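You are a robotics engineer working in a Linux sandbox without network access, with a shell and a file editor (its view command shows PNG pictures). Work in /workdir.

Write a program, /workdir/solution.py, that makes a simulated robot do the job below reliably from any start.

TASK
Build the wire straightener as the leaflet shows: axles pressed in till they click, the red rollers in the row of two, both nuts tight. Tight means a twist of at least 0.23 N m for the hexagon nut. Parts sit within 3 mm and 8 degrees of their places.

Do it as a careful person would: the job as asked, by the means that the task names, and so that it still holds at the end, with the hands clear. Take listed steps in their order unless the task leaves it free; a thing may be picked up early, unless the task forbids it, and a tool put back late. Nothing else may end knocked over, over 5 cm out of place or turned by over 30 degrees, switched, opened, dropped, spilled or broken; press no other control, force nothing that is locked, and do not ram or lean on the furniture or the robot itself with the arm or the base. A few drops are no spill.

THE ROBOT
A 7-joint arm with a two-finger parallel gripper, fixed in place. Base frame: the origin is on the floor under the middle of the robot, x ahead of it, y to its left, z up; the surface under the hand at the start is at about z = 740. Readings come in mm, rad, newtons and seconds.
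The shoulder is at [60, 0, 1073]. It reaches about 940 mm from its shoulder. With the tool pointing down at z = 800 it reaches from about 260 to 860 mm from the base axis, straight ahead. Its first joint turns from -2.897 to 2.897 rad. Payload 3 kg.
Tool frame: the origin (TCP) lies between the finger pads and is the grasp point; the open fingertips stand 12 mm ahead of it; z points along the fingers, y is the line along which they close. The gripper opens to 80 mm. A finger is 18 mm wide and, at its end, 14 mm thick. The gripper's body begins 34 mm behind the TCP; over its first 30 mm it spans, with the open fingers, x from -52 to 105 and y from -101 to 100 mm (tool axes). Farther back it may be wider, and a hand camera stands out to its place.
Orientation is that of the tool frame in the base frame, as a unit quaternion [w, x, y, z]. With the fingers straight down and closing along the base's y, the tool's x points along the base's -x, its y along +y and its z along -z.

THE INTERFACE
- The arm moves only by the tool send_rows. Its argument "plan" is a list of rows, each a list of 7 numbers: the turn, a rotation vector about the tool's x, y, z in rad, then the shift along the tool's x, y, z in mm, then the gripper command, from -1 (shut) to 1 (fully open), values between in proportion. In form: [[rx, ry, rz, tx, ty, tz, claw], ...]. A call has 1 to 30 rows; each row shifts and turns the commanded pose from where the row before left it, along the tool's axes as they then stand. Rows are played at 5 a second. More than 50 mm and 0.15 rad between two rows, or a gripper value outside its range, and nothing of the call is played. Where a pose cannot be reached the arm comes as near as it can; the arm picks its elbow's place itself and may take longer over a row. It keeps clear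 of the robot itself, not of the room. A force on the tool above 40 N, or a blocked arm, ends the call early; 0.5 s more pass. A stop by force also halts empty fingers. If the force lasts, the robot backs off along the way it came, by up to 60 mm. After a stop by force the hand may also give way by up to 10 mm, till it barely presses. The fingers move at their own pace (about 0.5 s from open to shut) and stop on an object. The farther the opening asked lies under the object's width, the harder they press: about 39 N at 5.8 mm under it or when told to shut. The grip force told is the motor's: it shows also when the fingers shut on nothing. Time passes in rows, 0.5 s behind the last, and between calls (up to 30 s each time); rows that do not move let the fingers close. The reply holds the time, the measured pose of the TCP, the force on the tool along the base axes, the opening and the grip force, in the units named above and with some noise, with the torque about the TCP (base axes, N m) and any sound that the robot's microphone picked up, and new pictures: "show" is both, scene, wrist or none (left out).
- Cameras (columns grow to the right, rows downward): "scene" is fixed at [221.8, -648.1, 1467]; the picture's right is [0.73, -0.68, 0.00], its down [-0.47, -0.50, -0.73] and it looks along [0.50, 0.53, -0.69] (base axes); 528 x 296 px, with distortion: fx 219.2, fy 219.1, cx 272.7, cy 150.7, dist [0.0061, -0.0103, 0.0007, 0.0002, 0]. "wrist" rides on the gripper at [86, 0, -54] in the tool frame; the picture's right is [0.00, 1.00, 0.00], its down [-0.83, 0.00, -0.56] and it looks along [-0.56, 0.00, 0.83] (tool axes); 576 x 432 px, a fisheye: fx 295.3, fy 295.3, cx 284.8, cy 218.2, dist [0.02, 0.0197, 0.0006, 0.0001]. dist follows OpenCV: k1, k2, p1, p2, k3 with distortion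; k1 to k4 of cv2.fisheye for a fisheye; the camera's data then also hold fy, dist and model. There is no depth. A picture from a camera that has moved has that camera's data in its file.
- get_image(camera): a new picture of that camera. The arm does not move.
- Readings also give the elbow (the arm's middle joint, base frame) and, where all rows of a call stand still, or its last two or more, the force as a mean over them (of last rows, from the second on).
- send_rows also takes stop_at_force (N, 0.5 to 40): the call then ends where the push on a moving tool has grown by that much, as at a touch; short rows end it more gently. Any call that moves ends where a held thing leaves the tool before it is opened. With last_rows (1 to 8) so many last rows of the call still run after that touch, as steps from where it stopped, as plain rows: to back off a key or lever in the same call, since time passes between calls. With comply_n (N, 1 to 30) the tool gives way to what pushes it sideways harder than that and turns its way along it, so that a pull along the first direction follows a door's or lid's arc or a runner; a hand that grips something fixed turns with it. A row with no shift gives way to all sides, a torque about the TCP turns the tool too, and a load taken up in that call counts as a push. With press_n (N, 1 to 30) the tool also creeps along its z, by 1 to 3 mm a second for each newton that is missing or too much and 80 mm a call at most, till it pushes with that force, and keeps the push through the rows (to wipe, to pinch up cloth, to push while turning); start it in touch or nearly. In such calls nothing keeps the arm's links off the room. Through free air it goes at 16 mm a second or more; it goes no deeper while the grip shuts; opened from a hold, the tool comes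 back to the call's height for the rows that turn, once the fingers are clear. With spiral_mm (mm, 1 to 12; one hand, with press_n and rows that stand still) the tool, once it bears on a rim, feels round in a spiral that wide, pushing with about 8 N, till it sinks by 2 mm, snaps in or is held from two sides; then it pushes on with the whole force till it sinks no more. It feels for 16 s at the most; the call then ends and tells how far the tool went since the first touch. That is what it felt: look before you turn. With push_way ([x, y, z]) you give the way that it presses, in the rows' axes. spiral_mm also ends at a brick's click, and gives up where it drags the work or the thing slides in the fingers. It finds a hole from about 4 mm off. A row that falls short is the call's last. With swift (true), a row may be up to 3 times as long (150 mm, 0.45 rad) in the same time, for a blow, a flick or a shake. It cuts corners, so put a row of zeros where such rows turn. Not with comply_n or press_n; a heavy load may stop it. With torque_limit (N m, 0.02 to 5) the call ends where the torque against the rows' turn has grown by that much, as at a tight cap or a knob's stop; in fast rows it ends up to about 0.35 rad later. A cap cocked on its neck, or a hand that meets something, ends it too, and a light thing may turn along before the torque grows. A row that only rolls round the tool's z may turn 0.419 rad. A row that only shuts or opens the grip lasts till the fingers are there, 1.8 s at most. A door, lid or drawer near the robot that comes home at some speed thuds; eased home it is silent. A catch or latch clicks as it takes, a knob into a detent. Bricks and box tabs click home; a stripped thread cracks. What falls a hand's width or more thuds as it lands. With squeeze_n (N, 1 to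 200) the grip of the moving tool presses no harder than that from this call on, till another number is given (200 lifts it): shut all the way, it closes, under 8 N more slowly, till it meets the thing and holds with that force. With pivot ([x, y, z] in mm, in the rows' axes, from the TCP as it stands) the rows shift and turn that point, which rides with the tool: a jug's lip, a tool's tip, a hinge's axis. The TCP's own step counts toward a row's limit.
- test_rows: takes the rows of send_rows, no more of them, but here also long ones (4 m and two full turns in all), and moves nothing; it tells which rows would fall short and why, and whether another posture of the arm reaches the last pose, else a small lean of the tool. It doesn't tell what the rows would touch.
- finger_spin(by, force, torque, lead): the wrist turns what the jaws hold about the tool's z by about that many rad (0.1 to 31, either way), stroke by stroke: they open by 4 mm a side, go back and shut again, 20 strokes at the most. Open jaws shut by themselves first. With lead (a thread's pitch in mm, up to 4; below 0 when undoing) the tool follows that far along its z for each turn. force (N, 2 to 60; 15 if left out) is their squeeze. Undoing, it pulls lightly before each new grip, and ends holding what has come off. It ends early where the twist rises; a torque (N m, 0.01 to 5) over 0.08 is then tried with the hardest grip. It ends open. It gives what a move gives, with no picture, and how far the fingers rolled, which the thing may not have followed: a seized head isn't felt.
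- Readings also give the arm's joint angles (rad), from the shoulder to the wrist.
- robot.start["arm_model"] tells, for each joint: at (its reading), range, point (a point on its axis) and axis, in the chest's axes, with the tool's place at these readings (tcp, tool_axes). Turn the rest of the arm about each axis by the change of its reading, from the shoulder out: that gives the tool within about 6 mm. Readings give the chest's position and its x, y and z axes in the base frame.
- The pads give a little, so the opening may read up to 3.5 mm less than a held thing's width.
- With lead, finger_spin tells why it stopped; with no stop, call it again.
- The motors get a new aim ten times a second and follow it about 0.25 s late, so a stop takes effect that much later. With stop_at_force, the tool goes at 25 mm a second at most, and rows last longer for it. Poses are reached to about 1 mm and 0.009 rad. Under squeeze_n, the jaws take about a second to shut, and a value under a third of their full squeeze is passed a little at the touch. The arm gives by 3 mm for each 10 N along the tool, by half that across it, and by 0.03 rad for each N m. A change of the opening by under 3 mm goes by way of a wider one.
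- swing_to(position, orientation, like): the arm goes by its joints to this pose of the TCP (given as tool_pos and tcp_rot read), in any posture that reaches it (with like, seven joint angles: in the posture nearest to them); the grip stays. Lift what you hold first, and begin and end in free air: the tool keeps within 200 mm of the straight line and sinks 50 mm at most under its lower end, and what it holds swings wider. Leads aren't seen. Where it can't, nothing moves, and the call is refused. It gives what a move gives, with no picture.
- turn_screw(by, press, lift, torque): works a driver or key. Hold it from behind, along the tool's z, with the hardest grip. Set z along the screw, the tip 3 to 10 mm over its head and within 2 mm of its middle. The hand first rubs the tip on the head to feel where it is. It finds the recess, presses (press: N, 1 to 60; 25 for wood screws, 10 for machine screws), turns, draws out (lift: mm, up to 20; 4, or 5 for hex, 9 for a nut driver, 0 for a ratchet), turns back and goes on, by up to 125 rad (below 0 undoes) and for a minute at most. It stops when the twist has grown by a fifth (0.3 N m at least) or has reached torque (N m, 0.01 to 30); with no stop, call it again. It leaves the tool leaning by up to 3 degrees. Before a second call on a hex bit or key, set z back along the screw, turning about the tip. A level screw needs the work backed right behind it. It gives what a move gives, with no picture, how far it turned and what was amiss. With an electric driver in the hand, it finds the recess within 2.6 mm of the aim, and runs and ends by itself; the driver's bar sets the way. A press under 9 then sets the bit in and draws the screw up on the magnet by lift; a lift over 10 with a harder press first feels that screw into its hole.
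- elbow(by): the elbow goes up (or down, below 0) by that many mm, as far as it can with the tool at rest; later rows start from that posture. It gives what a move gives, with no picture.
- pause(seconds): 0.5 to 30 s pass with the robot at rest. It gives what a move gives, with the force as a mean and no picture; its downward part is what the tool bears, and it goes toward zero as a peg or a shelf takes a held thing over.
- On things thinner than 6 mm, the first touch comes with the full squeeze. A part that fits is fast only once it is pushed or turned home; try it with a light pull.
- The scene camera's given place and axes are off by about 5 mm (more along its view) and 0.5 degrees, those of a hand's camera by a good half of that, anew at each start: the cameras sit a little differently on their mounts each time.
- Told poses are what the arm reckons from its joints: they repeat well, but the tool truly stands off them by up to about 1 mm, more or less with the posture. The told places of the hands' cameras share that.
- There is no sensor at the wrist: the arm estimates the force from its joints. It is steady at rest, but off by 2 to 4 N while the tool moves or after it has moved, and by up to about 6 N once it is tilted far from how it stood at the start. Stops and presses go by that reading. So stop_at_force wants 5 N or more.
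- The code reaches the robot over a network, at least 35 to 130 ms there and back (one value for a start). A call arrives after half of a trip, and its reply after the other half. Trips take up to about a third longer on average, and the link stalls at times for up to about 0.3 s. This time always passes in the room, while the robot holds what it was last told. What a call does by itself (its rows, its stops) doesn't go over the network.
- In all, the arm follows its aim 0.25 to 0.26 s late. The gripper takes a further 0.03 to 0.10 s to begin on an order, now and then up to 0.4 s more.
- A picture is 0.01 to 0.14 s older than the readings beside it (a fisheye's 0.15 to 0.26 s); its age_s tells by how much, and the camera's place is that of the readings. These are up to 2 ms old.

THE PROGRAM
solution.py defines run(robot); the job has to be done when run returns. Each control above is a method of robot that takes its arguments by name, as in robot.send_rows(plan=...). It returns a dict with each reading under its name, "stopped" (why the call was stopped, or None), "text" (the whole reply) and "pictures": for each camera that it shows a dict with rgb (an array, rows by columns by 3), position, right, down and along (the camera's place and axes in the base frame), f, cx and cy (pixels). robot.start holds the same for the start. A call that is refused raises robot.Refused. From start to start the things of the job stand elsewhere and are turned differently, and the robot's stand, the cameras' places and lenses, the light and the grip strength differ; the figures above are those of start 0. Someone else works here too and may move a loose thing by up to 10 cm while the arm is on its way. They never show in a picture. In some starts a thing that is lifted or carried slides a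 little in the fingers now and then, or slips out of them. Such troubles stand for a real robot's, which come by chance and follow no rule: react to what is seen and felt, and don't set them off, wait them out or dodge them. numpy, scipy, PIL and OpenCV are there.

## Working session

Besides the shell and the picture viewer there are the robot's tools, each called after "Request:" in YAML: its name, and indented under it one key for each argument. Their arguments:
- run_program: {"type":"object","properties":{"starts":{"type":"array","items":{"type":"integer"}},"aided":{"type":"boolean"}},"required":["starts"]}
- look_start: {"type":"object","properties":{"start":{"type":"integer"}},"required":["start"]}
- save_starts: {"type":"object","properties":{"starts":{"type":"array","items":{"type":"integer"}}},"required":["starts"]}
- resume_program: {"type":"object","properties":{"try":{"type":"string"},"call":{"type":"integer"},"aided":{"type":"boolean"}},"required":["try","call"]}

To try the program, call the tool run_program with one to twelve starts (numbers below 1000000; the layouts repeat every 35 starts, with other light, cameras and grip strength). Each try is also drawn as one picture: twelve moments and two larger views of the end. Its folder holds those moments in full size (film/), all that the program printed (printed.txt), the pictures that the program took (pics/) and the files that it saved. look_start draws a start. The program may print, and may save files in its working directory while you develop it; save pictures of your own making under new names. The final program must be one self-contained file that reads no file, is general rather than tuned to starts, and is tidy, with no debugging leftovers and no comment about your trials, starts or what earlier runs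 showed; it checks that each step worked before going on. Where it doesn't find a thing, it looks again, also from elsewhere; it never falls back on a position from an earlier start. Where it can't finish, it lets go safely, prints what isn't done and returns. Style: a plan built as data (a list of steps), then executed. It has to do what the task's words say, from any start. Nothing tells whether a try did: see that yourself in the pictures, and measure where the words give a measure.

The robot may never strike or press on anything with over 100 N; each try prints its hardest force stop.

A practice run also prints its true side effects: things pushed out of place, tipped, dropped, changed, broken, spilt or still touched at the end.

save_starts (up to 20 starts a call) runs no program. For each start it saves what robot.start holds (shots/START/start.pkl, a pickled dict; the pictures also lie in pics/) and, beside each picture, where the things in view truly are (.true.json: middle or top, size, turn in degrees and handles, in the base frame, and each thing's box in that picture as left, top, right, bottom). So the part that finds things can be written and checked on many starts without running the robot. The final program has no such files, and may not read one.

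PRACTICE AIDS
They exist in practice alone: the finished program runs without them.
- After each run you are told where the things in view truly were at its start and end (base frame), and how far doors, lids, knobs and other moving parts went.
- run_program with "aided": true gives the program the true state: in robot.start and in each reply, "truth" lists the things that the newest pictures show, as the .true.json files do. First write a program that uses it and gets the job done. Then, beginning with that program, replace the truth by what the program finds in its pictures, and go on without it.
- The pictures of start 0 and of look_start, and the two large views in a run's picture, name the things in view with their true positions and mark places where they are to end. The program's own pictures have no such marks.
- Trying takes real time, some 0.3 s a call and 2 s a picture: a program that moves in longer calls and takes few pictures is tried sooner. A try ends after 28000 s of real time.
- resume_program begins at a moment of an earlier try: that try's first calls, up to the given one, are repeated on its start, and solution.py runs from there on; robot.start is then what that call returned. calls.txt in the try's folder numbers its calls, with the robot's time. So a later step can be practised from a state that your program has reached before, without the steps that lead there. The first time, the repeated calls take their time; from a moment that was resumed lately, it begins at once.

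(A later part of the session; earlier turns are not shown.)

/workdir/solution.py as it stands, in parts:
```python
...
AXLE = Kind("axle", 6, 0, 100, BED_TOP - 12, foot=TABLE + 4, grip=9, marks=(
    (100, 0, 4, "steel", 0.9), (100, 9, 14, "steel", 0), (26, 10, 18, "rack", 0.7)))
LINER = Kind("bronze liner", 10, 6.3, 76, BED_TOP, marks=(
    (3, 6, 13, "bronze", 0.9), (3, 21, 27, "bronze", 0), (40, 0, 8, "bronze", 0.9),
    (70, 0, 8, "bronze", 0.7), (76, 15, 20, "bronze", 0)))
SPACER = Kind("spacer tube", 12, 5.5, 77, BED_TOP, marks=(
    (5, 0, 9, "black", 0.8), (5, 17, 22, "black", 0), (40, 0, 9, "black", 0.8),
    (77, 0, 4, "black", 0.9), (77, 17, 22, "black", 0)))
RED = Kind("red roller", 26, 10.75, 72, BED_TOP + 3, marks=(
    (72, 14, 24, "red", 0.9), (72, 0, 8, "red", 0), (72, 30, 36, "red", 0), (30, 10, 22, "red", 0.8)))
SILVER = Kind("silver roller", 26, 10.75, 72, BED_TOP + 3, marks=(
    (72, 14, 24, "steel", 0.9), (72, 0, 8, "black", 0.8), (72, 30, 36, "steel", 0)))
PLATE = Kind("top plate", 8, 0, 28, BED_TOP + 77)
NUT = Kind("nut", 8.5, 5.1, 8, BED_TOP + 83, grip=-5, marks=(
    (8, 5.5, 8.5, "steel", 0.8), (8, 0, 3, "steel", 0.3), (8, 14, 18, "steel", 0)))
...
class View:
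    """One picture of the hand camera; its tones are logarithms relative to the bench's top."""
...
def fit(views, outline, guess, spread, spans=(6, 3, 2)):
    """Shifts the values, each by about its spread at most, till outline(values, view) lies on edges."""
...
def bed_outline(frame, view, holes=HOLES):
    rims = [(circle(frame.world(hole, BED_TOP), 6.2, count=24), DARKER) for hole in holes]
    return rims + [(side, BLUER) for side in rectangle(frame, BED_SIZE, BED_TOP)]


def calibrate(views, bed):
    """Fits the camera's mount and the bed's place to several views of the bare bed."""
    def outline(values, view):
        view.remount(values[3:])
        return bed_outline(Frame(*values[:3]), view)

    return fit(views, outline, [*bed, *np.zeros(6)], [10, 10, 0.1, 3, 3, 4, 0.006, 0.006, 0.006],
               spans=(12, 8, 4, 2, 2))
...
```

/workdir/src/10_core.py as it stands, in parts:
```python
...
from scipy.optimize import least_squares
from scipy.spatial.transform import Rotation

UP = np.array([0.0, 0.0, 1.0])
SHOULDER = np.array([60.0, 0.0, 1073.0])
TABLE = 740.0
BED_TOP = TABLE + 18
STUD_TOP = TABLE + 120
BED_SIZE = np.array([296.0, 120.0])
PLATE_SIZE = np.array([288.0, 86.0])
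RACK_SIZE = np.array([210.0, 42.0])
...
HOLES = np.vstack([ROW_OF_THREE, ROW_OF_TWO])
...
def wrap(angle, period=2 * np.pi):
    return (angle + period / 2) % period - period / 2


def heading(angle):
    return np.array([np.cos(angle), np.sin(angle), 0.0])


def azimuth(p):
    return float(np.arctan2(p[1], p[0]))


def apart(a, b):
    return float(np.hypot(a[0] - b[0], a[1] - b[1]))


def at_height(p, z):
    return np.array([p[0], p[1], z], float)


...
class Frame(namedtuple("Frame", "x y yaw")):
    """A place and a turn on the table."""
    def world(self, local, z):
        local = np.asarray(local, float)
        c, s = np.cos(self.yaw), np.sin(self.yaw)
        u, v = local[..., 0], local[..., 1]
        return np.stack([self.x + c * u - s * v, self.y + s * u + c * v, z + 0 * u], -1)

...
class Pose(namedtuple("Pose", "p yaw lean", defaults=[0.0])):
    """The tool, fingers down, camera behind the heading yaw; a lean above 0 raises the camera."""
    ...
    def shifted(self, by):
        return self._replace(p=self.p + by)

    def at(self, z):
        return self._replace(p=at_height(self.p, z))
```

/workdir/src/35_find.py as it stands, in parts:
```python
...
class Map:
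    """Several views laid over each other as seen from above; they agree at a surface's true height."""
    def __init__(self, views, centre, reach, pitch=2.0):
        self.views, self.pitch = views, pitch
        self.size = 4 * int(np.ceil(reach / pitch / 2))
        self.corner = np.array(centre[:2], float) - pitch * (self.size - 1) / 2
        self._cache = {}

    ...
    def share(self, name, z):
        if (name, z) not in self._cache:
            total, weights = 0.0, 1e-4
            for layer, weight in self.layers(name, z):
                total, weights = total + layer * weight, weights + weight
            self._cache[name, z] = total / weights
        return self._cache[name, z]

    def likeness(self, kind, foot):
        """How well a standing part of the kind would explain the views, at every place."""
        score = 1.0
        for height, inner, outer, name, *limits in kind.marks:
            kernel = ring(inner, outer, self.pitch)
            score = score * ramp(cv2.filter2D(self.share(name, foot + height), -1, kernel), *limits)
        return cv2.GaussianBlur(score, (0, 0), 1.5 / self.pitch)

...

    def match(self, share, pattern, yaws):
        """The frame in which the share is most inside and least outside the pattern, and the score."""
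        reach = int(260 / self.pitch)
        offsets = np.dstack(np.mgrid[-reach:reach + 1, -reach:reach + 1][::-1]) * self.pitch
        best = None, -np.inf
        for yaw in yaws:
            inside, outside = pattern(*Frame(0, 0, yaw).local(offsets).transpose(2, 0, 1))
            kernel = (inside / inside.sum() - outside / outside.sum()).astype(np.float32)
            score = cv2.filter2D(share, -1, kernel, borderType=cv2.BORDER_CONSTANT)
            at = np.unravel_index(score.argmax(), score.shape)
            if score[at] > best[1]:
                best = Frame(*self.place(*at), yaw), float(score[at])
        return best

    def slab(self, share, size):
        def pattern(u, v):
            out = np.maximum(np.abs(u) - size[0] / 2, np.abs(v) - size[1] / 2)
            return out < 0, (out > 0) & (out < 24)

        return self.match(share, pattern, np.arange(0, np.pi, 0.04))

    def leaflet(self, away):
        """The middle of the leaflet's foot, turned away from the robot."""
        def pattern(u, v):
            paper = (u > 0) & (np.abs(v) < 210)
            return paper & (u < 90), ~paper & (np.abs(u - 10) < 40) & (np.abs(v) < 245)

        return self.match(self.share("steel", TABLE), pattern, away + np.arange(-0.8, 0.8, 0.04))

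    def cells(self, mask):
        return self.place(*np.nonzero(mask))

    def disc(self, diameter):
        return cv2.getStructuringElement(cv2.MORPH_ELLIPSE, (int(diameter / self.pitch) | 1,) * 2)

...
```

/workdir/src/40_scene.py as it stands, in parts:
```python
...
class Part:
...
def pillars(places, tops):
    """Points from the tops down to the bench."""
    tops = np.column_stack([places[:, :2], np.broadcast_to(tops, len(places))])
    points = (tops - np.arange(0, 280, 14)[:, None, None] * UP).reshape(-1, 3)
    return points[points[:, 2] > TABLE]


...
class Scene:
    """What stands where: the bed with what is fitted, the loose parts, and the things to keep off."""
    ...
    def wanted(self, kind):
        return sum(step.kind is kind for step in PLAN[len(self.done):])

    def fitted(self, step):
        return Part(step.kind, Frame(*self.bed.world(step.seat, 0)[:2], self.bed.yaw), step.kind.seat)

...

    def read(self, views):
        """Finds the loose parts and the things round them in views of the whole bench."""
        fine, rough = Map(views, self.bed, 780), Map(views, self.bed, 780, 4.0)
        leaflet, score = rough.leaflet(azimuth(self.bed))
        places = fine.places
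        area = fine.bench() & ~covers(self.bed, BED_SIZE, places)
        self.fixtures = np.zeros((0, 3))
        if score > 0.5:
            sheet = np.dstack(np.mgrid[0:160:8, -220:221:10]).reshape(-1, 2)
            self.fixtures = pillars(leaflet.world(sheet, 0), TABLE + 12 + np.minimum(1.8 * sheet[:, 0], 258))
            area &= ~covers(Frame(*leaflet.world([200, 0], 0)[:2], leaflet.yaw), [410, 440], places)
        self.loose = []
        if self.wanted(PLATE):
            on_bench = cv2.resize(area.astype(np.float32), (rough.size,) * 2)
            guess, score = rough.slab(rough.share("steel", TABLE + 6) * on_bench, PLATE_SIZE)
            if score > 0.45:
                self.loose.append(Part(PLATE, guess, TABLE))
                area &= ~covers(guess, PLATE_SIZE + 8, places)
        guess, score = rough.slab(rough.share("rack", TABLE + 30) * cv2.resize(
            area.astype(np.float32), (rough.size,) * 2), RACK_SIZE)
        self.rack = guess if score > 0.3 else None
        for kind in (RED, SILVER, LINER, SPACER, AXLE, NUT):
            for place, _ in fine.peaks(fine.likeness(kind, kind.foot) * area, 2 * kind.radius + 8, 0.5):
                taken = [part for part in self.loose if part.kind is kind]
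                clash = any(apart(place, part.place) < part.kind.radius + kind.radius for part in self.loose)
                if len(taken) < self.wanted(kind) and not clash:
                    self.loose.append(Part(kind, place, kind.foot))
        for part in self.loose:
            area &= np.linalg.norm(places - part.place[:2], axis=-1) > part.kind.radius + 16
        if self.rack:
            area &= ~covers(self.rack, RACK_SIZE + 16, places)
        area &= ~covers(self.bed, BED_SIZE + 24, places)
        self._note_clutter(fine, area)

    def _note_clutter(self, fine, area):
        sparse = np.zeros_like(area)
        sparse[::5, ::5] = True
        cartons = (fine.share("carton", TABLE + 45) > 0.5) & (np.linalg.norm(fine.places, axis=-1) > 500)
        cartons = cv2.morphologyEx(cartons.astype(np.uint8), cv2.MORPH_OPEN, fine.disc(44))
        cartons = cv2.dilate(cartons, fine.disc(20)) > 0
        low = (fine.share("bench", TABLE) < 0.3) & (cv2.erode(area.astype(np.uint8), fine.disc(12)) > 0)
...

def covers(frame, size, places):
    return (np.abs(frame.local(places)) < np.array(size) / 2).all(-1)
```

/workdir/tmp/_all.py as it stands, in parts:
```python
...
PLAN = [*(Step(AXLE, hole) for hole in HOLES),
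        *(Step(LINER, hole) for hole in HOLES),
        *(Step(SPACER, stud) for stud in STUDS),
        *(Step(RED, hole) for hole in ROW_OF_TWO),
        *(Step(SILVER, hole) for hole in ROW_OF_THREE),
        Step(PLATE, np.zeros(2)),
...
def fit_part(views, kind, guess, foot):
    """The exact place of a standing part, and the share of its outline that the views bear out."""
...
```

View /workdir/tmp/a.png

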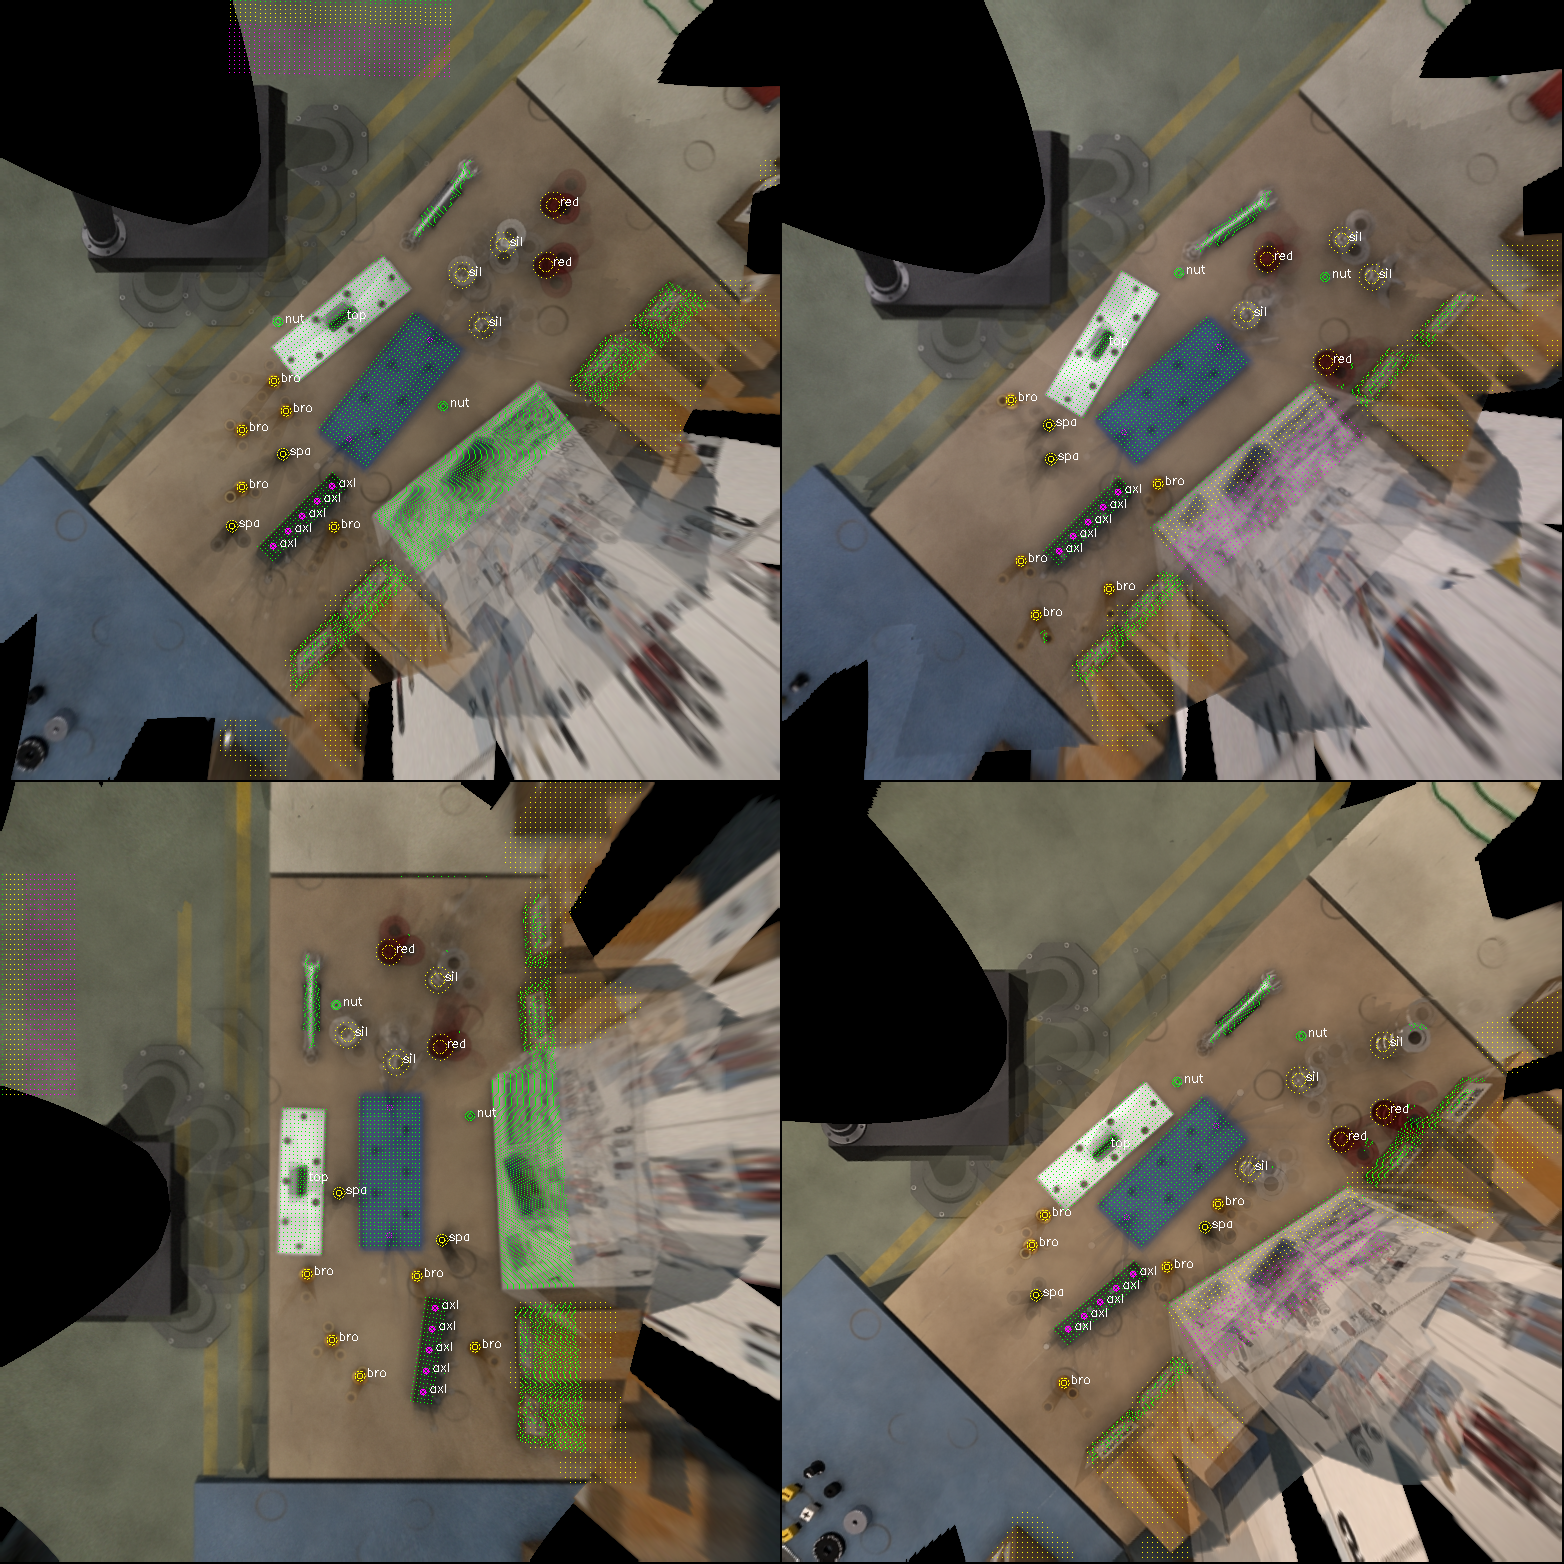

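```bash
cd /workdir && python3 - <<'E'
s=open('src/35_find.py').read()
s=s.replace('''    def match(self, share, pattern, yaws):
        """The frame in which the share is most inside and least outside the pattern, and the score."""''','''    def match(self, share, pattern, yaws, where=True):
        """The frame in which the share is most inside and least outside the pattern, and the score."""''')
s=s.replace("borderType=cv2.BORDER_CONSTANT)\n","borderType=cv2.BORDER_CONSTANT) * where\n")
s=s.replace("def slab(self, share, size):","def slab(self, name, z, size, where=True):")
s=s.replace("return self.match(share, pattern, np.arange(0, np.pi, 0.04))","return self.match(self.share(name, z), pattern, np.arange(0, np.pi, 0.04), where)")
s=s.replace("def leaflet(self, away):","def leaflet(self, away, where):").replace("away + np.arange(-0.8, 0.8, 0.04))","away + np.arange(-0.8, 0.8, 0.04), where)")
s=s.replace("self.size = 4 * int(np.ceil(reach / pitch / 2))","self.size = 4 * int(np.ceil(reach / pitch / 2))")
open('src/35_find.py','w').write(s)
s=open('src/40_scene.py').read()
a=s.index('    def read(self'); b=s.index('def covers')
s=s[:a]+'''    def read(self, views):
        """Finds the loose parts and the things round them in views of the whole bench."""
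        fine, rough = Map(views, self.bed, 784), Map(views, self.bed, 784, 4.0)
        bench = fine.bench()
        area = bench & ~covers(self.bed, BED_SIZE + 8, fine.places)
        self.loose, self.fixtures = [], np.zeros((0, 3))
        leaflet, score = rough.leaflet(azimuth(self.bed), area[::2, ::2])
        if score > 0.5:
            sheet = np.dstack(np.mgrid[0:160:8, -220:221:10]).reshape(-1, 2)
            self.fixtures = pillars(leaflet.world(sheet, 0), TABLE + 12 + np.minimum(1.8 * sheet[:, 0], 258))
            area &= ~covers(Frame(*leaflet.world([200, 0], 0)[:2], leaflet.yaw), [412, 440], fine.places)
        plate, score = rough.slab("steel", TABLE + 6, PLATE_SIZE, area[::2, ::2])
        if score > 0.5 and self.wanted(PLATE):
            self.loose.append(Part(PLATE, plate, TABLE))
            area &= ~covers(plate, PLATE_SIZE + 10, fine.places)
        rack, score = rough.slab("rack", TABLE + 30, RACK_SIZE, area[::2, ::2])
        self.rack = rack if score > 0.3 else None
        for kind in (RED, SILVER, LINER, SPACER, AXLE, NUT):
            peaks = fine.peaks(fine.likeness(kind, kind.foot) * area, 2 * kind.radius + 8, 0.5)
            for place, _ in peaks[:self.wanted(kind)]:
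                self.loose.append(Part(kind, place, kind.foot))
                area &= np.linalg.norm(fine.places - place[:2], axis=-1) > kind.radius + 12
        if self.rack:
            area &= ~covers(self.rack, RACK_SIZE + 16, fine.places)
        self._note_clutter(fine, bench, area)

    def _note_clutter(self, fine, bench, area):
        """Cartons count as high, all else that is not bare bench as low."""
        sparse = np.zeros_like(area)
        sparse[::4, ::4] = True
        cartons = (fine.share("carton", TABLE + 45) > 0.5) & (np.linalg.norm(fine.places, axis=-1) > 500)
        cartons = cv2.morphologyEx(cartons.astype(np.uint8), cv2.MORPH_OPEN, fine.disc(44))
        taken = (fine.share("bench", TABLE) < 0.4) & (cv2.erode(area.astype(np.uint8), fine.disc(14)) > 0)
        high = taken & (cv2.dilate(cartons, fine.disc(170)) > 0) | (cartons > 0)
        self.fixtures = np.vstack([self.fixtures, pillars(fine.cells(high & sparse), TABLE + 95),
                                   pillars(fine.cells(taken & ~high)[::4], TABLE + 35)])
        self.room = fine.cells((cv2.erode(bench.astype(np.uint8), fine.disc(140)) > 0) & sparse)


'''+s[b:]
open('src/40_scene.py','w').write(s)
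E
cat > src/45_hand.py <<'E'
def hand_boxes(opening):
    """The hand as boxes that run back along the tool: x from, x to, |y| from, |y| to, z of the front."""
    pad = opening / 2
    return np.array([[-10.5, 10.5, pad, pad + 15, 12], [-10.5, 10.5, pad, pad + 20, -6],
                     [-11, 11, 0, pad + 27, -22], [-23, 23, 0, 102, -35], [-33, 33, 0, 102, -60],
                     [-53, 0, 0, 18, -47], [75, 115, 0, 16, -50], [0, 115, 0, 25, -85],
                     [-55, 55, 0, 95, -112], [-75, 75, 0, 100, -200]])


def clearance(pose, opening, cloud):
    """The least gap between the hand and the points."""
    x, y, z = ((cloud - pose.p) @ pose.R).T
    boxes = hand_boxes(opening)[:, :, None]
    dx = np.maximum(np.maximum(boxes[:, 0] - x, x - boxes[:, 1]), 0)
    dy = np.maximum(np.maximum(boxes[:, 2] - np.abs(y), np.abs(y) - boxes[:, 3]), 0)
    dz = np.maximum(z - boxes[:, 4], 0)
    return float(np.sqrt((dx ** 2 + dy ** 2 + dz ** 2).min(initial=1e4)))


def over_bench(pose):
    """The height of the hand's lowest corner over the bench."""
    boxes = hand_boxes(0)
    heights = boxes[:, :2] * pose.R[2, 0] + boxes[:, 4:] * pose.R[2, 2]
    return pose.p[2] + heights.min() - TABLE


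def near(cloud, place, reach=260):
    return cloud[np.linalg.norm(cloud[:, :2] - np.array(place[:2]), axis=1) < reach]


def strain(pose):
    """How awkward the pose is for the arm: stretched, cramped or twisted."""
    wrist = pose.p - 210 * pose.R[:, 2]
    reach = apart(wrist, SHOULDER)
    twist = pose.yaw - azimuth(wrist - SHOULDER)
    if not (265 < reach < 805 and -2.5 < twist < 4.0):
        return np.inf
    stretched = max(reach - 780 + 35 * abs(pose.lean), 0) + max(305 - reach, 0)
    return 0.6 * stretched + 1.5 * abs(twist) + 12 * max(-1.7 - twist, twist - 3.2, 0)


def ranked(poses, opening, cloud, least=2.5):
    """The poses that keep clear of the points, each with its cost, the best first."""
    rated = []
    for pose in poses:
        cost = strain(pose)
        if np.isfinite(cost) and over_bench(pose) > 0.5:
            gap = clearance(pose, opening, cloud)
            if gap > least:
                rated.append((cost + 100 * abs(pose.lean) + 120 / min(gap, 18), pose))
    return sorted(rated, key=lambda pair: pair[0])


def yaws_round(place, offset=0.0, period=np.pi / 12):
    """The tool's yaws, a period apart, over the wrist's whole range at that place."""
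    first = azimuth(place) - 2.6
    return np.arange(first + (offset - first) % period, first + 6.7, period)


def grasps(part):
    """The poses from which the fingers could take a standing part."""
    kind = part.kind
    if kind is PLATE:
        return [Pose(at_height(part.place, part.top - kind.grip), yaw)
                for yaw in yaws_round(part.place, part.place.yaw, np.pi)]
    yaws = yaws_round(part.place, part.place.yaw, np.pi / 3 if kind is NUT else np.pi / 12)
    poses = [Pose(at_height(part.place, part.top - kind.grip), yaw, lean)
             for yaw in yaws for lean in (0.0, 0.2, -0.2, 0.4, -0.4, 0.6, -0.6)]
    if kind is NUT:
        poses = [pose.shifted((1.2 - over_bench(pose)) * UP) for pose in poses]
    return poses


@dataclass
class Hold:
    """A part in the fingers: its foot in the tool's frame, and the tool's lean and yaw against it."""
    kind: Kind
    foot: np.ndarray
    lean: float
    yaw: float

    def pose(self, place, foot, yaw):
        """The tool's pose that stands the part at that place and height."""
        pose = Pose(at_height(place, foot), yaw, self.lean)
        return pose.shifted(-pose.R @ self.foot)
E
cat > src/60_build.py <<'E'
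HOVER, CARRY, HIGH = 900.0, 975.0, 1045.0


class Setback(Exception):
    """A step went wrong, but may work at another try."""


def eye(az, radius, lean):
    """The pose that puts the camera high over the bench at that bearing and distance."""
    pose = Pose(heading(az) * radius + 1130 * UP, az, lean)
    pose = pose.shifted(-pose.R @ [86, 0, -54])
    return pose.shifted(-heading(az) * max(apart(pose.p - 210 * pose.R[:, 2], SHOULDER) - 715, 0))


class Builder:
    def __init__(self, robot):
        self.robot = robot
        self.arm = Arm(robot)
        self.scene = Scene()
        self.hold = None

    def go(self, *poses, **options):
        if not self.arm.move(*poses, **options):
            raise Setback(self.arm.reply["stopped"])

    def rise(self, z):
        if self.arm.p[2] < z - 2:
            self.go(self.arm.aim.at(z), step=30)

    def travel(self, pose):
        """Over the parts to the pose, drawing the hand in where something tall is in the way."""
        z = max(CARRY if self.hold else 930.0, min(pose.p[2], self.arm.p[2]))
        self.rise(z)
        start = self.arm.aim
        way = [pose.at(max(z, pose.p[2]))]
        tall = self.scene.fixtures[self.scene.fixtures[:, 2] > STUD_TOP]
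        if min(clearance(on, 80, tall) for on in self.arm.path(way)) < 30:
            radius = min(np.hypot(*start.p[:2]), np.hypot(*pose.p[:2]), 520)
            way[:0] = [end._replace(p=heading(azimuth(end.p)) * radius + end.p[2] * UP)
                       for end in (start, way[0])]
        self.go(*way, pose)

    def look(self, pose):
        self.travel(pose)
        return self.arm.look()

    def choose(self, rated):
        """The best of the rated poses that the arm can reach from above."""
        for _, pose in rated[:40]:
            if self.arm.reaches(pose.at(max(CARRY, pose.p[2])), pose):
                return pose
        return None

    def spot_bed(self):
        """The bed's rough place, seen from the present pose or else from others."""
        self.rise(HIGH)
        bearings = sorted(np.arange(-1.5, 1.6, 0.75), key=lambda az: abs(az - azimuth(self.arm.p)))
        for az in bearings:
            view = self.look(eye(az, 540, 0.45))
            ground = Map([view], heading(az) * 540, 330, 4.0)
            bed, score = ground.slab("blue", BED_TOP, BED_SIZE)
            if score > (0.45 if self.scene.done else 0.7):
                return bed
        raise Setback("the bed is not to be seen")

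    def prepare(self):
        """Finds the bed, and corrects the camera's mount on it."""
        bed = self.spot_bed()
        az, over = azimuth(bed), at_height(bed, 950)
        self.travel(Pose(at_height(bed, HIGH), az))
        poses = [Pose(over, az), Pose(over, az + 1.5), Pose(over + heading(az) * 50, az, 0.5),
                 Pose(over - heading(az) * 90 - 20 * UP, az, -0.2), Pose(over, az - 1.5)]
        values, support = calibrate([self.look(pose) for pose in poses], bed)
        if support < 0.65:
            raise Setback("the views of the bed disagree")
        self.scene.bed, self.arm.mount = Frame(*values[:3]), values[3:]
        self.survey()

    def survey(self):
        az = azimuth(self.scene.bed)
        self.rise(HIGH)
        self.arm.grip(80)
        poses = [eye(az + by, 440, 0.5) for by in (0, -0.4, -0.8)]
        poses += [eye(az + by, 660, 0.3) for by in (-0.7, -0.35, 0, 0.35, 0.7)]
        poses += [eye(az + by, 440, 0.5) for by in (0.8, 0.4)]
        self.scene.read([self.look(pose) for pose in poses])

    def check_bed(self, view):
        """Follows the bed; True if the view shows it where it was."""
        holes = HOLES[len(self.scene.done) + (self.hold is not None):]
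        values, support = fit([view], lambda values, _: bed_outline(Frame(*values), holes),
                              self.scene.bed, [2, 2, 0.02], (5, 3, 2))
        if support > 0.35:
            self.scene.bed = Frame(*values)
        return support > 0.35

    def plan_grasp(self, parts):
        """The part that is easiest to take, and the pose for it."""
        options = []
        for part in parts:
            cloud = near(self.scene.cloud([other for other in self.scene.loose if other is not part]), part.place)
            rated = ranked(grasps(part), 2 * part.kind.radius + 18, cloud)
            options.append((rated[0][0] if rated else np.inf, part, rated))
        for _, part, rated in sorted(options, key=lambda option: option[0]):
            pose = self.choose(rated)
            if pose:
                return part, pose
        raise Setback("no part of that kind is within reach")

    def inspect(self, part, grasp):
        """Looks at the part from two sides, and notes exactly where it stands."""
        above = grasp.at(max(HOVER, part.top + 80))
        aside = above.shifted(30 * UP + heading(azimuth(above.p) + np.pi / 2) * 50 * np.sign(azimuth(self.arm.p) - azimuth(above.p) + 1e-6))
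        views = [self.look(aside)]
        self.go(above)
        views.append(self.arm.look())
        guess = part.place
        if part.kind is not PLATE:
            ground = Map(views, guess, 40, 1.0)
            peaks = ground.peaks(ground.likeness(part.kind, part.foot), 16, 0.3)
            peaks = [place for place, _ in peaks if apart(place, guess) < 14]
            if not peaks:
                raise Setback(f"the {part.kind.name} is no longer where it was")
            guess = peaks[0]
        place, support = fit_part(views, part.kind, guess, part.foot)
        if support < 0.4:
            raise Setback(f"the {part.kind.name} does not look as it should")
        part.place = place

    def pick(self, parts):
        part, grasp = self.plan_grasp(parts)
        kind = part.kind
        self.inspect(part, grasp)
        part, grasp = self.plan_grasp([part])
        self.arm.grip(2 * kind.radius + 18)
        self.go(grasp.at(max(self.arm.p[2], HOVER)))
        self.go(grasp.at(max(grasp.p[2], part.top + 12) + 15), step=20)
        self.go(grasp, step=10, stop_at_force=9)
        self.arm.grip(0)
        if abs(self.arm.opening - 2 * kind.radius + 0.5) > 2.2:
            self.arm.grip(2 * kind.radius + 18)
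            raise Setback(f"the fingers did not close on the {kind.name}")
        foot = (at_height(part.place, part.foot) - self.arm.p) @ grasp.R * [1, 0, 1]
        self.hold = Hold(kind, foot, grasp.lean, wrap(grasp.yaw - part.place.yaw))
        self.scene.loose.remove(part)
        self.arm.look()
        self.rise(CARRY)

    def let_go(self):
        self.arm.grip(2 * self.hold.kind.radius + 12)
        self.hold = None

    def park(self):
        """Stands the held part on a free spot where it is easy to take from straight above."""
        hold, scene = self.hold, self.scene
        cloud = scene.cloud(scene.loose, PLAN)
        gaps = cKDTree(cloud[:, :2]).query(scene.room)[0]
        reach = np.linalg.norm(scene.room - SHOULDER[:2], axis=1)
        worth = np.minimum(gaps, 120) - 0.03 * np.linalg.norm(scene.room - self.arm.p[:2], axis=1)
        worth -= np.maximum(np.abs(reach - 550) - 150, 0)
        for spot in scene.room[np.argsort(-worth)[:400:20]]:
            poses = [hold.pose(spot, TABLE, yaw) for yaw in yaws_round(spot)]
            pose = self.choose(ranked(poses, 2 * hold.kind.radius + 12, near(cloud, spot)))
            if pose:
                break
        else:
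            raise Setback("there is no room to put the part down")
        self.look(pose.at(CARRY))
        self.go(pose.shifted(12 * UP), step=25)
        self.arm.move(pose.shifted(-2 * UP), step=4, stop_at_force=6)
        part = Part(hold.kind, Frame(*spot, pose.yaw - hold.yaw), TABLE)
        self.let_go()
        scene.loose.append(part)
        self.rise(HOVER)
        return part

    def seat_pose(self, step):
        hold, target = self.hold, self.scene.fitted(step)
        if hold.kind is PLATE:
            yaws = yaws_round(target.place, target.place.yaw + hold.yaw, 2 * np.pi)
        else:
            yaws = yaws_round(target.place)
        poses = [hold.pose(target.place, target.foot, yaw) for yaw in yaws]
        cloud = near(self.scene.cloud(self.scene.loose), target.place)
        cloud = cloud[np.linalg.norm(cloud[:, :2] - target.place[:2], axis=1) > (hold.kind is not PLATE) * 13]
        pose = self.choose(ranked(poses, 2 * hold.kind.radius + 12, cloud, least=0.5))
        if pose is None:
            raise Setback(f"the hand cannot bring the {hold.kind.name} to its seat")
        return pose

    def mount(self, step):
        kind, arm = step.kind, self.arm
        seat = self.seat_pose(step)
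        mouth = {AXLE: BED_TOP, LINER: 846, RED: 846, SILVER: 846}.get(kind, STUD_TOP)
        hover = seat.shifted((STUD_TOP + 15 - kind.seat) * UP)
        if kind is PLATE:
            self.look(hover.at(CARRY).shifted(-heading(azimuth(seat.p)) * 120))
            self.look(hover)
        elif not self.check_bed(self.look(hover)):
            raise Setback("the bed is no longer where it was")
        target = self.scene.fitted(step)
        seat = self.hold.pose(target.place, target.foot, seat.yaw)
        self.go(seat.shifted((STUD_TOP + 12 - kind.seat) * UP))
        self.go(seat.shifted((mouth + 4 - kind.seat) * UP), step=20)
        end = seat.shifted((11.5 if kind is NUT else -2.5) * UP)
        arm.move(end, step=5, stop_at_force=8)
        if arm.p[2] > end.p[2] + 5.5:
            arm.press(8, spiral_mm=5)
            arm.move(end._replace(p=at_height(arm.p, end.p[2])), step=5, stop_at_force=8)
        if kind is NUT:
            self.screw_down(seat)
        else:
            arm.press(22 if kind is AXLE else 10)
            if arm.p[2] > seat.p[2] + 2.5:
                raise Setback(f"the {kind.name} did not go home")
        arm.look()
        self.let_go()
        self.scene.done.append(step)
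        self.rise(930)
        arm.look()

    def screw_down(self, seat):
        arm = self.arm
        for _ in range(5):
            z = arm.p[2]
            arm.adopt(self.robot.finger_spin(by=31, lead=1.5, torque=0.35, force=15))
            arm.claw = arm.opening / 40 - 1
            if "twist" in arm.reply["text"].split("joint")[0]:
                break
            self.go(arm.aim.at(max(seat.p[2], z - float(arm.reply["fingers rolled"]) / (2 * np.pi) * 1.5)))
        self.go(arm.aim.at(seat.p[2]))
        arm.grip(0)
        arm.move(arm.aim._replace(yaw=arm.yaw - 0.6), turn=0.02, torque_limit=0.45)

    def carry_out(self, step):
        self.pick([part for part in self.scene.loose if part.kind is step.kind])
        if self.hold.lean:
            self.pick([self.park()])
        self.mount(step)

    def recover(self):
        if self.hold and self.arm.opening < 3:
            self.hold = None
        self.rise(CARRY)
        if self.hold:
            self.park()
        self.survey()


def run(robot):
    builder = Builder(robot)
    builder.prepare()
    for step in PLAN:
        for _ in range(3):
            try:
                builder.carry_out(step)
                break
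            except Setback as setback:
                print(f"{step.kind.name}: {setback}")
                builder.recover()
        else:
            print("not done")
            return
    builder.rise(HIGH)
E
python3 - <<'E'
s=open('/workdir/src/10_core.py').read()
s=s.replace('from scipy.spatial.transform','from scipy.spatial import cKDTree\nfrom scipy.spatial.transform')
open('/workdir/src/10_core.py','w').write(s)
E
cat > src/50_arm.py <<'E'
class Arm:
    """Moves the tool along arcs round the base and keeps track of the commanded pose."""

    def __init__(self, robot):
        self.robot = robot
        self.mount = np.zeros(6)
        self.claw = 1.0
        self.yaw = 0.0
        self.adopt(robot.start)

    def _read(self, reply):
        self.reply = reply
        w, x, y, z = reply["tcp_rot"]
        self.p = np.array(reply["tool_pos"], float)
        self.R = Rotation.from_quat([x, y, z, w]).as_matrix()
        self.yaw += wrap(azimuth(self.R[:, 1]) - np.pi / 2 - self.yaw)
        self.opening = reply["opening"]

    def adopt(self, reply):
        """Takes the measured pose for the commanded one."""
        self._read(reply)
        self.aim = Pose(self.p, self.yaw, float(np.arctan2(self.R[2, 0], -self.R[2, 2])))
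        self._aim_R = self.R

    def path(self, poses, step=45.0, turn=0.13):
        """The poses on the way through these, at most a step and a turn apart."""
        def polar(pose):
            return np.array([np.hypot(*pose.p[:2]), azimuth(pose.p), pose.p[2], pose.yaw, pose.lean])

        way = []
        for start, end in zip([self.aim, *poses], poses):
            a, b = polar(start), polar(end)
            d = b - a
            length = np.linalg.norm([d[0], d[1] * max(a[0], b[0]), d[2]])
            count = int(max(length / step, np.hypot(d[3], d[4]) / turn)) + 1
            way += [Pose(heading(az) * r + z * UP, yaw, lean)
                    for r, az, z, yaw, lean in np.linspace(a, b, count + 1)[1:]]
        return way

    def _rows(self, way):
        rows, p, R = [], self.aim.p, self._aim_R
        for pose in way:
            spin = Rotation.from_matrix(R.T @ pose.R).as_rotvec()
            rows.append([*spin.tolist(), *(R.T @ (pose.p - p)).tolist(), self.claw])
            p, R = pose.p, pose.R
        return rows

    def reaches(self, *poses):
        return "would fall short" not in self.robot.test_rows(plan=self._rows(self.path(poses, 120, 0.3)))

    def move(self, *poses, step=45.0, turn=0.13, **options):
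        """Goes through the poses; True if no stop came in between."""
        way = self.path(poses, step, turn)
        while way:
            part, way = way[:30], way[30:]
            reply = self.robot.send_rows(plan=self._rows(part), **options)
            self.yaw = part[-1].yaw
            self._read(reply)
            if reply["stopped"] or np.linalg.norm(self.p - part[-1].p) > 3:
                self.yaw = min(part, key=self._gap).yaw
                self.adopt(reply)
            else:
                self.aim = part[-1].shifted(0.25 * (self.p - part[-1].p))
                self._aim_R = self.aim.R
            if reply["stopped"]:
                return False
        return True

    def _gap(self, pose):
        return np.linalg.norm(pose.p - self.p) + 100 * np.linalg.norm(pose.R - self.R)

    def _rest(self, rows=1, **options):
        return self.robot.send_rows(plan=[[0.0] * 6 + [self.claw]] * rows, **options)

    def grip(self, opening):
        self.claw = float(np.clip(opening / 40 - 1, -1, 1))
        self._read(self._rest())

    def press(self, force, **options):
        self.adopt(self._rest(6, press_n=force, **options))

    def look(self):
        self._read(self._rest(show="wrist"))
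        return View(self.reply["pictures"]["wrist"], self.p, self.R, self.opening, self.mount)
E
cat > dev/hook.py <<'E'


# ---- dev hook
import sys as _sys, pickle as _pk, time as _time
_L = open('log.txt', 'w'); _LOOKS = []; _N = [0]
def _log(*a):
    print(*a, file=_L, flush=True)
def _f(x):
    if isinstance(x, Pose): return f'Pose({np.round(x.p,1).tolist()},{x.yaw:.2f},{x.lean:.2f})'
    if isinstance(x, Frame): return f'({x.x:.1f},{x.y:.1f},{np.degrees(x.yaw):.1f})'
    if isinstance(x, Part): return f'{x.kind.name}@{_f(x.place)}'
    if isinstance(x, Kind): return x.name
    if isinstance(x, View): return f'V{getattr(x,"n",0)}'
    if isinstance(x, Hold): return f'Hold({x.kind.name},{_f(x.foot)},{x.lean:.3f},{x.yaw:.3f})'
    if isinstance(x, (list, tuple)): return '[' + ' '.join(map(_f, x[:22])) + ']'
    if isinstance(x, np.ndarray): return str(np.round(x, 2).tolist()) if x.size < 12 else 'arr'
    if isinstance(x, float): return f'{x:.2f}'
    if callable(x) or isinstance(x, (Builder, Scene, Map, Arm)): return ''
    return str(x)[:60]
class _Spy:
    def __init__(s, r): s._r = r; s.start = r.start; s.Refused = r.Refused
    def __getattr__(s, name):
        def call(**k):
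            _N[0] += 1
            r = getattr(s._r, name)(**k)
            who = []; f = _sys._getframe(1)
            while f and len(who) < 3:
                if f.f_code.co_name not in ('w', 'move', '_rest', 'go'): who.append(f.f_code.co_name)
                f = f.f_back
            s.who = '<'.join(who)
            if name == 'test_rows':
                if 'would fall short' in r: _log(f'  #{_N[0]} test', r['text'][:110])
                return r
            t = [l for l in r['text'].split('\n') if not l.startswith(('joint', 'elbow', 'chest', 'tcp_rot', 'stops so', 'time_s', 'tool_pos', 'wrist_force', 'moment', 'opening', 'finger_force', 'picture', 'mean force'))]
            o = {a: b for a, b in k.items() if a not in ('plan', 'show')}
            _log(f'  #{_N[0]} t{r.get("time_s")} {s.who} n{len(k.get("plan",[]))} {o or ""} p{_f(np.array(r["tool_pos"]))} F{_f(np.array(r["wrist_force"]))} Mz{r["moment"][2]} o{r["opening"]}', ' ; '.join(t)[:260])
            return r
        return call
def _spy(owner, name, after=None):
    get = (lambda: owner[name]) if isinstance(owner, dict) else (lambda: getattr(owner, name))
    old = get()
    def w(*a, **k):
        r = old(*a, **k)
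        _log(name, _f(a), '->', _f(r), after(*a) if after else '')
        return r
    if isinstance(owner, dict): owner[name] = w
    else: setattr(owner, name, w)
_old_look = Arm.look
def _look(self, *a):
    v = _old_look(self, *a); v.n = _N[0]
    b = _B[0]
    _LOOKS.append(dict(n=v.n, who=self.robot.who, p=v.tool_p, R=v.tool_R, opening=v.opening, mount=self.mount, bed=b.scene.bed and tuple(b.scene.bed), done=len(b.scene.done),
                       hold=b.hold and dict(vars(b.hold), kind=b.hold.kind.name), loose=[(q.kind.name, *q.place, q.foot) for q in b.scene.loose]))
    _pk.dump(_LOOKS, open('looks.pkl', 'wb'))
    return v
Arm.look = _look
_B = [None]
_old_init = Builder.__init__
def _init(self, robot): _B[0] = self; _old_init(self, _Spy(robot))
Builder.__init__ = _init
for _n in ('fit_part', 'calibrate', 'fit_held', 'fit_lying', 'fit_seat'):
    if _n in globals(): _spy(globals(), _n)
for _n in ('plan_grasp', 'seat_pose', 'spot_bed', 'park', 'carry_out'):
    if hasattr(Builder, _n): _spy(Builder, _n)
_spy(Builder, 'pick', lambda s, *a: _f(s.hold))
_spy(Builder, 'check_bed', lambda s, *a: _f(s.scene.bed))
_spy(Scene, 'read', lambda s, *a: _f(s.loose) + _f(s.rack))
_spy(Map, 'peaks'); _spy(Map, 'match')
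_old_sb = Setback.__init__
def _sb(self, *a): _log('SETBACK', *a); _old_sb(self, *a)
Setback.__init__ = _sb
E
cat > mk.sh <<'E'
#!/bin/bash
cd /workdir; python3 - "$@" <<'P'
import glob,sys
s='\n\n'.join(open(f).read() for f in sorted(glob.glob('src/*.py')))
for f in sys.argv[1:]: s+=open(f'dev/{f}.py').read()
open('solution.py','w').write(s); compile(s,'solution.py','exec'); print(len(s.splitlines()),'lines')
P
E
chmod +x mk.sh; ./mk.sh hook; python3 tmp/t9.py | cut -c1-30
```

```text
1050 lines
1 6.3 20 25992 True
   top 1.0/0.99 red 1.1/0.81 r
2 6.3 20 27073 True
   top 0.8/0.92 red 2.0/0.86 r
3 6.2 20 27700 True
   top 1.4/0.93 red 0.7/0.87 r
4 6.9 20 26453 True
   top 0.7/0.76 red 1.0/0.79 r
5 6.6 20 26332 True
   top 1.0/0.97 red 0.8/0.80 r
6 6.6 20 27959 True
   top 0.9/0.97 red 3.0/0.92 r
```

Request:
run_program:
  starts: [1,2]

```text
start 1: the program ran to its end; ended at 865 s after 630 calls; force stops 1, the hardest at 44 N; side effects: none; picture: runs/015_start1/film.png
truly, at the start (base frame, mm): straightener bed middle [405.0, 480.0, 800.0], turned -51.0 degrees; bronze liner middle [293.0, 753.0, 778.0], turned 137.0 degrees; silver grooved roller middle [592.0, 351.0, 776.0], turned -95.0 degrees; bronze liner middle [110.0, 560.0, 778.0], turned -10.0 degrees; silver grooved roller middle [552.0, 251.0, 776.0], turned -132.0 degrees; bronze liner middle [110.0, 676.0, 778.0], turned -10.0 degrees; silver grooved roller middle [632.0, 191.0, 776.0], turned 50.0 degrees; bronze liner middle [199.0, 522.0, 778.0], turned -139.0 degrees; red grooved roller middle [732.0, 109.0, 776.0], turned 27.0 degrees; bronze liner middle [175.0, 463.0, 778.0], turned -37.0 degrees; red grooved roller middle [718.0, 231.0, 776.0], turned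 -173.0 degrees; black spacer tube middle [90.0, 752.0, 778.0], turned -27.0 degrees; black spacer tube middle [193.0, 608.0, 778.0], turned -66.0 degrees; top plate middle [309.0, 337.0, 754.0], turned -39.0 degrees; roller axle middle [173.0, 794.0, 794.0], turned -45.0 degrees; roller axle middle [202.0, 764.0, 794.0], turned -45.0 degrees
truly, at the end (base frame, mm): straightener bed middle [405.0, 480.0, 800.0], turned -51.0 degrees; bronze liner middle [408.0, 431.0, 796.0], turned 93.0 degrees; silver grooved roller middle [428.0, 498.0, 797.0], turned -64.0 degrees; bronze liner middle [357.0, 492.0, 796.0], turned -40.0 degrees; silver grooved roller middle [377.0, 560.0, 797.0], turned -41.0 degrees; bronze liner middle [478.0, 437.0, 796.0], turned -40.0 degrees; silver grooved roller middle [673.0, 158.0, 766.0], turned 51.0 degrees; red grooved roller middle [408.0, 431.0, 797.0], turned -33.0 degrees; bronze liner middle [428.0, 498.0, 796.0], turned -52.0 degrees; red grooved roller middle [357.0, 492.0, 797.0], turned -128.0 degrees; black spacer tube middle [324.0, 579.0, 796.0], turned 3.0 degrees; black spacer tube middle [487.0, 380.0, 796.0], turned -82.0 degrees; top plate middle [309.0, 337.0, 754.0], turned -39.0 degrees; roller axle middle [408.0, 430.0, 795.0], turned -92.0 degrees; roller axle middle [428.0, 498.0, 795.0], turned -82.0 degrees; roller axle middle [443.0, 631.0, 746.0], turned 26.0 degrees
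axle: stopped in row 5: the held thing left the tool; the commanded pose is now the measured one
bronze liner: the bronze liner does not look as it should
bronze liner: the bronze liner does not look as it should
silver roller: stopped in row 6: the held thing left the tool; the commanded pose is now the measured one
silver roller: no part of that kind is within reach
silver roller: no part of that kind is within reach
silver roller: no part of that kind is within reach
not done

start 2: the program ran to its end; ended at 806 s after 609 calls; force stops 0; side effects: none; picture: runs/015_start2/film.png
truly, at the start (base frame, mm): straightener bed middle [322.0, -407.0, 800.0], turned -135.0 degrees; bronze liner middle [441.0, -10.0, 778.0], turned 55.0 degrees; silver grooved roller middle [223.0, -600.0, 776.0], turned -122.0 degrees; bronze liner middle [489.0, -192.0, 778.0], turned -77.0 degrees; silver grooved roller middle [80.0, -532.0, 776.0], turned 83.0 degrees; bronze liner middle [624.0, -67.0, 778.0], turned 167.0 degrees; silver grooved roller middle [172.0, -712.0, 776.0], turned 108.0 degrees; bronze liner middle [438.0, -251.0, 778.0], turned 59.0 degrees; red grooved roller middle [23.0, -597.0, 776.0], turned -56.0 degrees; bronze liner middle [374.0, -126.0, 778.0], turned 153.0 degrees; red grooved roller middle [108.0, -782.0, 776.0], turned -169.0 degrees; black spacer tube middle [538.0, -66.0, 778.0], turned -109.0 degrees; black spacer tube middle [417.0, -58.0, 778.0], turned -172.0 degrees; top plate middle [243.0, -272.0, 754.0], turned -131.0 degrees; roller axle middle [648.0, -179.0, 794.0], turned -145.0 degrees; roller axle middle [613.0, -203.0, 794.0], turned -145.0 degrees
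truly, at the end (base frame, mm): straightener bed middle [322.0, -407.0, 800.0], turned -135.0 degrees; bronze liner middle [329.0, -358.0, 796.0], turned -5.0 degrees; silver grooved roller middle [285.0, -484.0, 797.0], turned 178.0 degrees; bronze liner middle [398.0, -370.0, 796.0], turned -121.0 degrees; silver grooved roller middle [398.0, -370.0, 797.0], turned -157.0 degrees; bronze liner middle [285.0, -484.0, 796.0], turned 152.0 degrees; silver grooved roller middle [342.0, -427.0, 797.0], turned -133.0 degrees; bronze liner middle [273.0, -415.0, 796.0], turned 74.0 degrees; red grooved roller middle [330.0, -358.0, 797.0], turned 4.0 degrees; bronze liner middle [342.0, -427.0, 796.0], turned 109.0 degrees; red grooved roller middle [272.0, -415.0, 797.0], turned 136.0 degrees; black spacer tube middle [231.0, -497.0, 796.0], turned -124.0 degrees; black spacer tube middle [412.0, -316.0, 796.0], turned 143.0 degrees; top plate middle [243.0, -272.0, 754.0], turned -131.0 degrees; roller axle middle [399.0, -371.0, 795.0], turned 154.0 degrees; roller axle middle [342.0, -427.0, 795.0], turned 154.0 degrees
red roller: the fingers did not close on the red roller
silver roller: the bed is no longer where it was
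top plate: no part of that kind is within reach
top plate: no part of that kind is within reach
top plate: no part of that kind is within reach
not done
```

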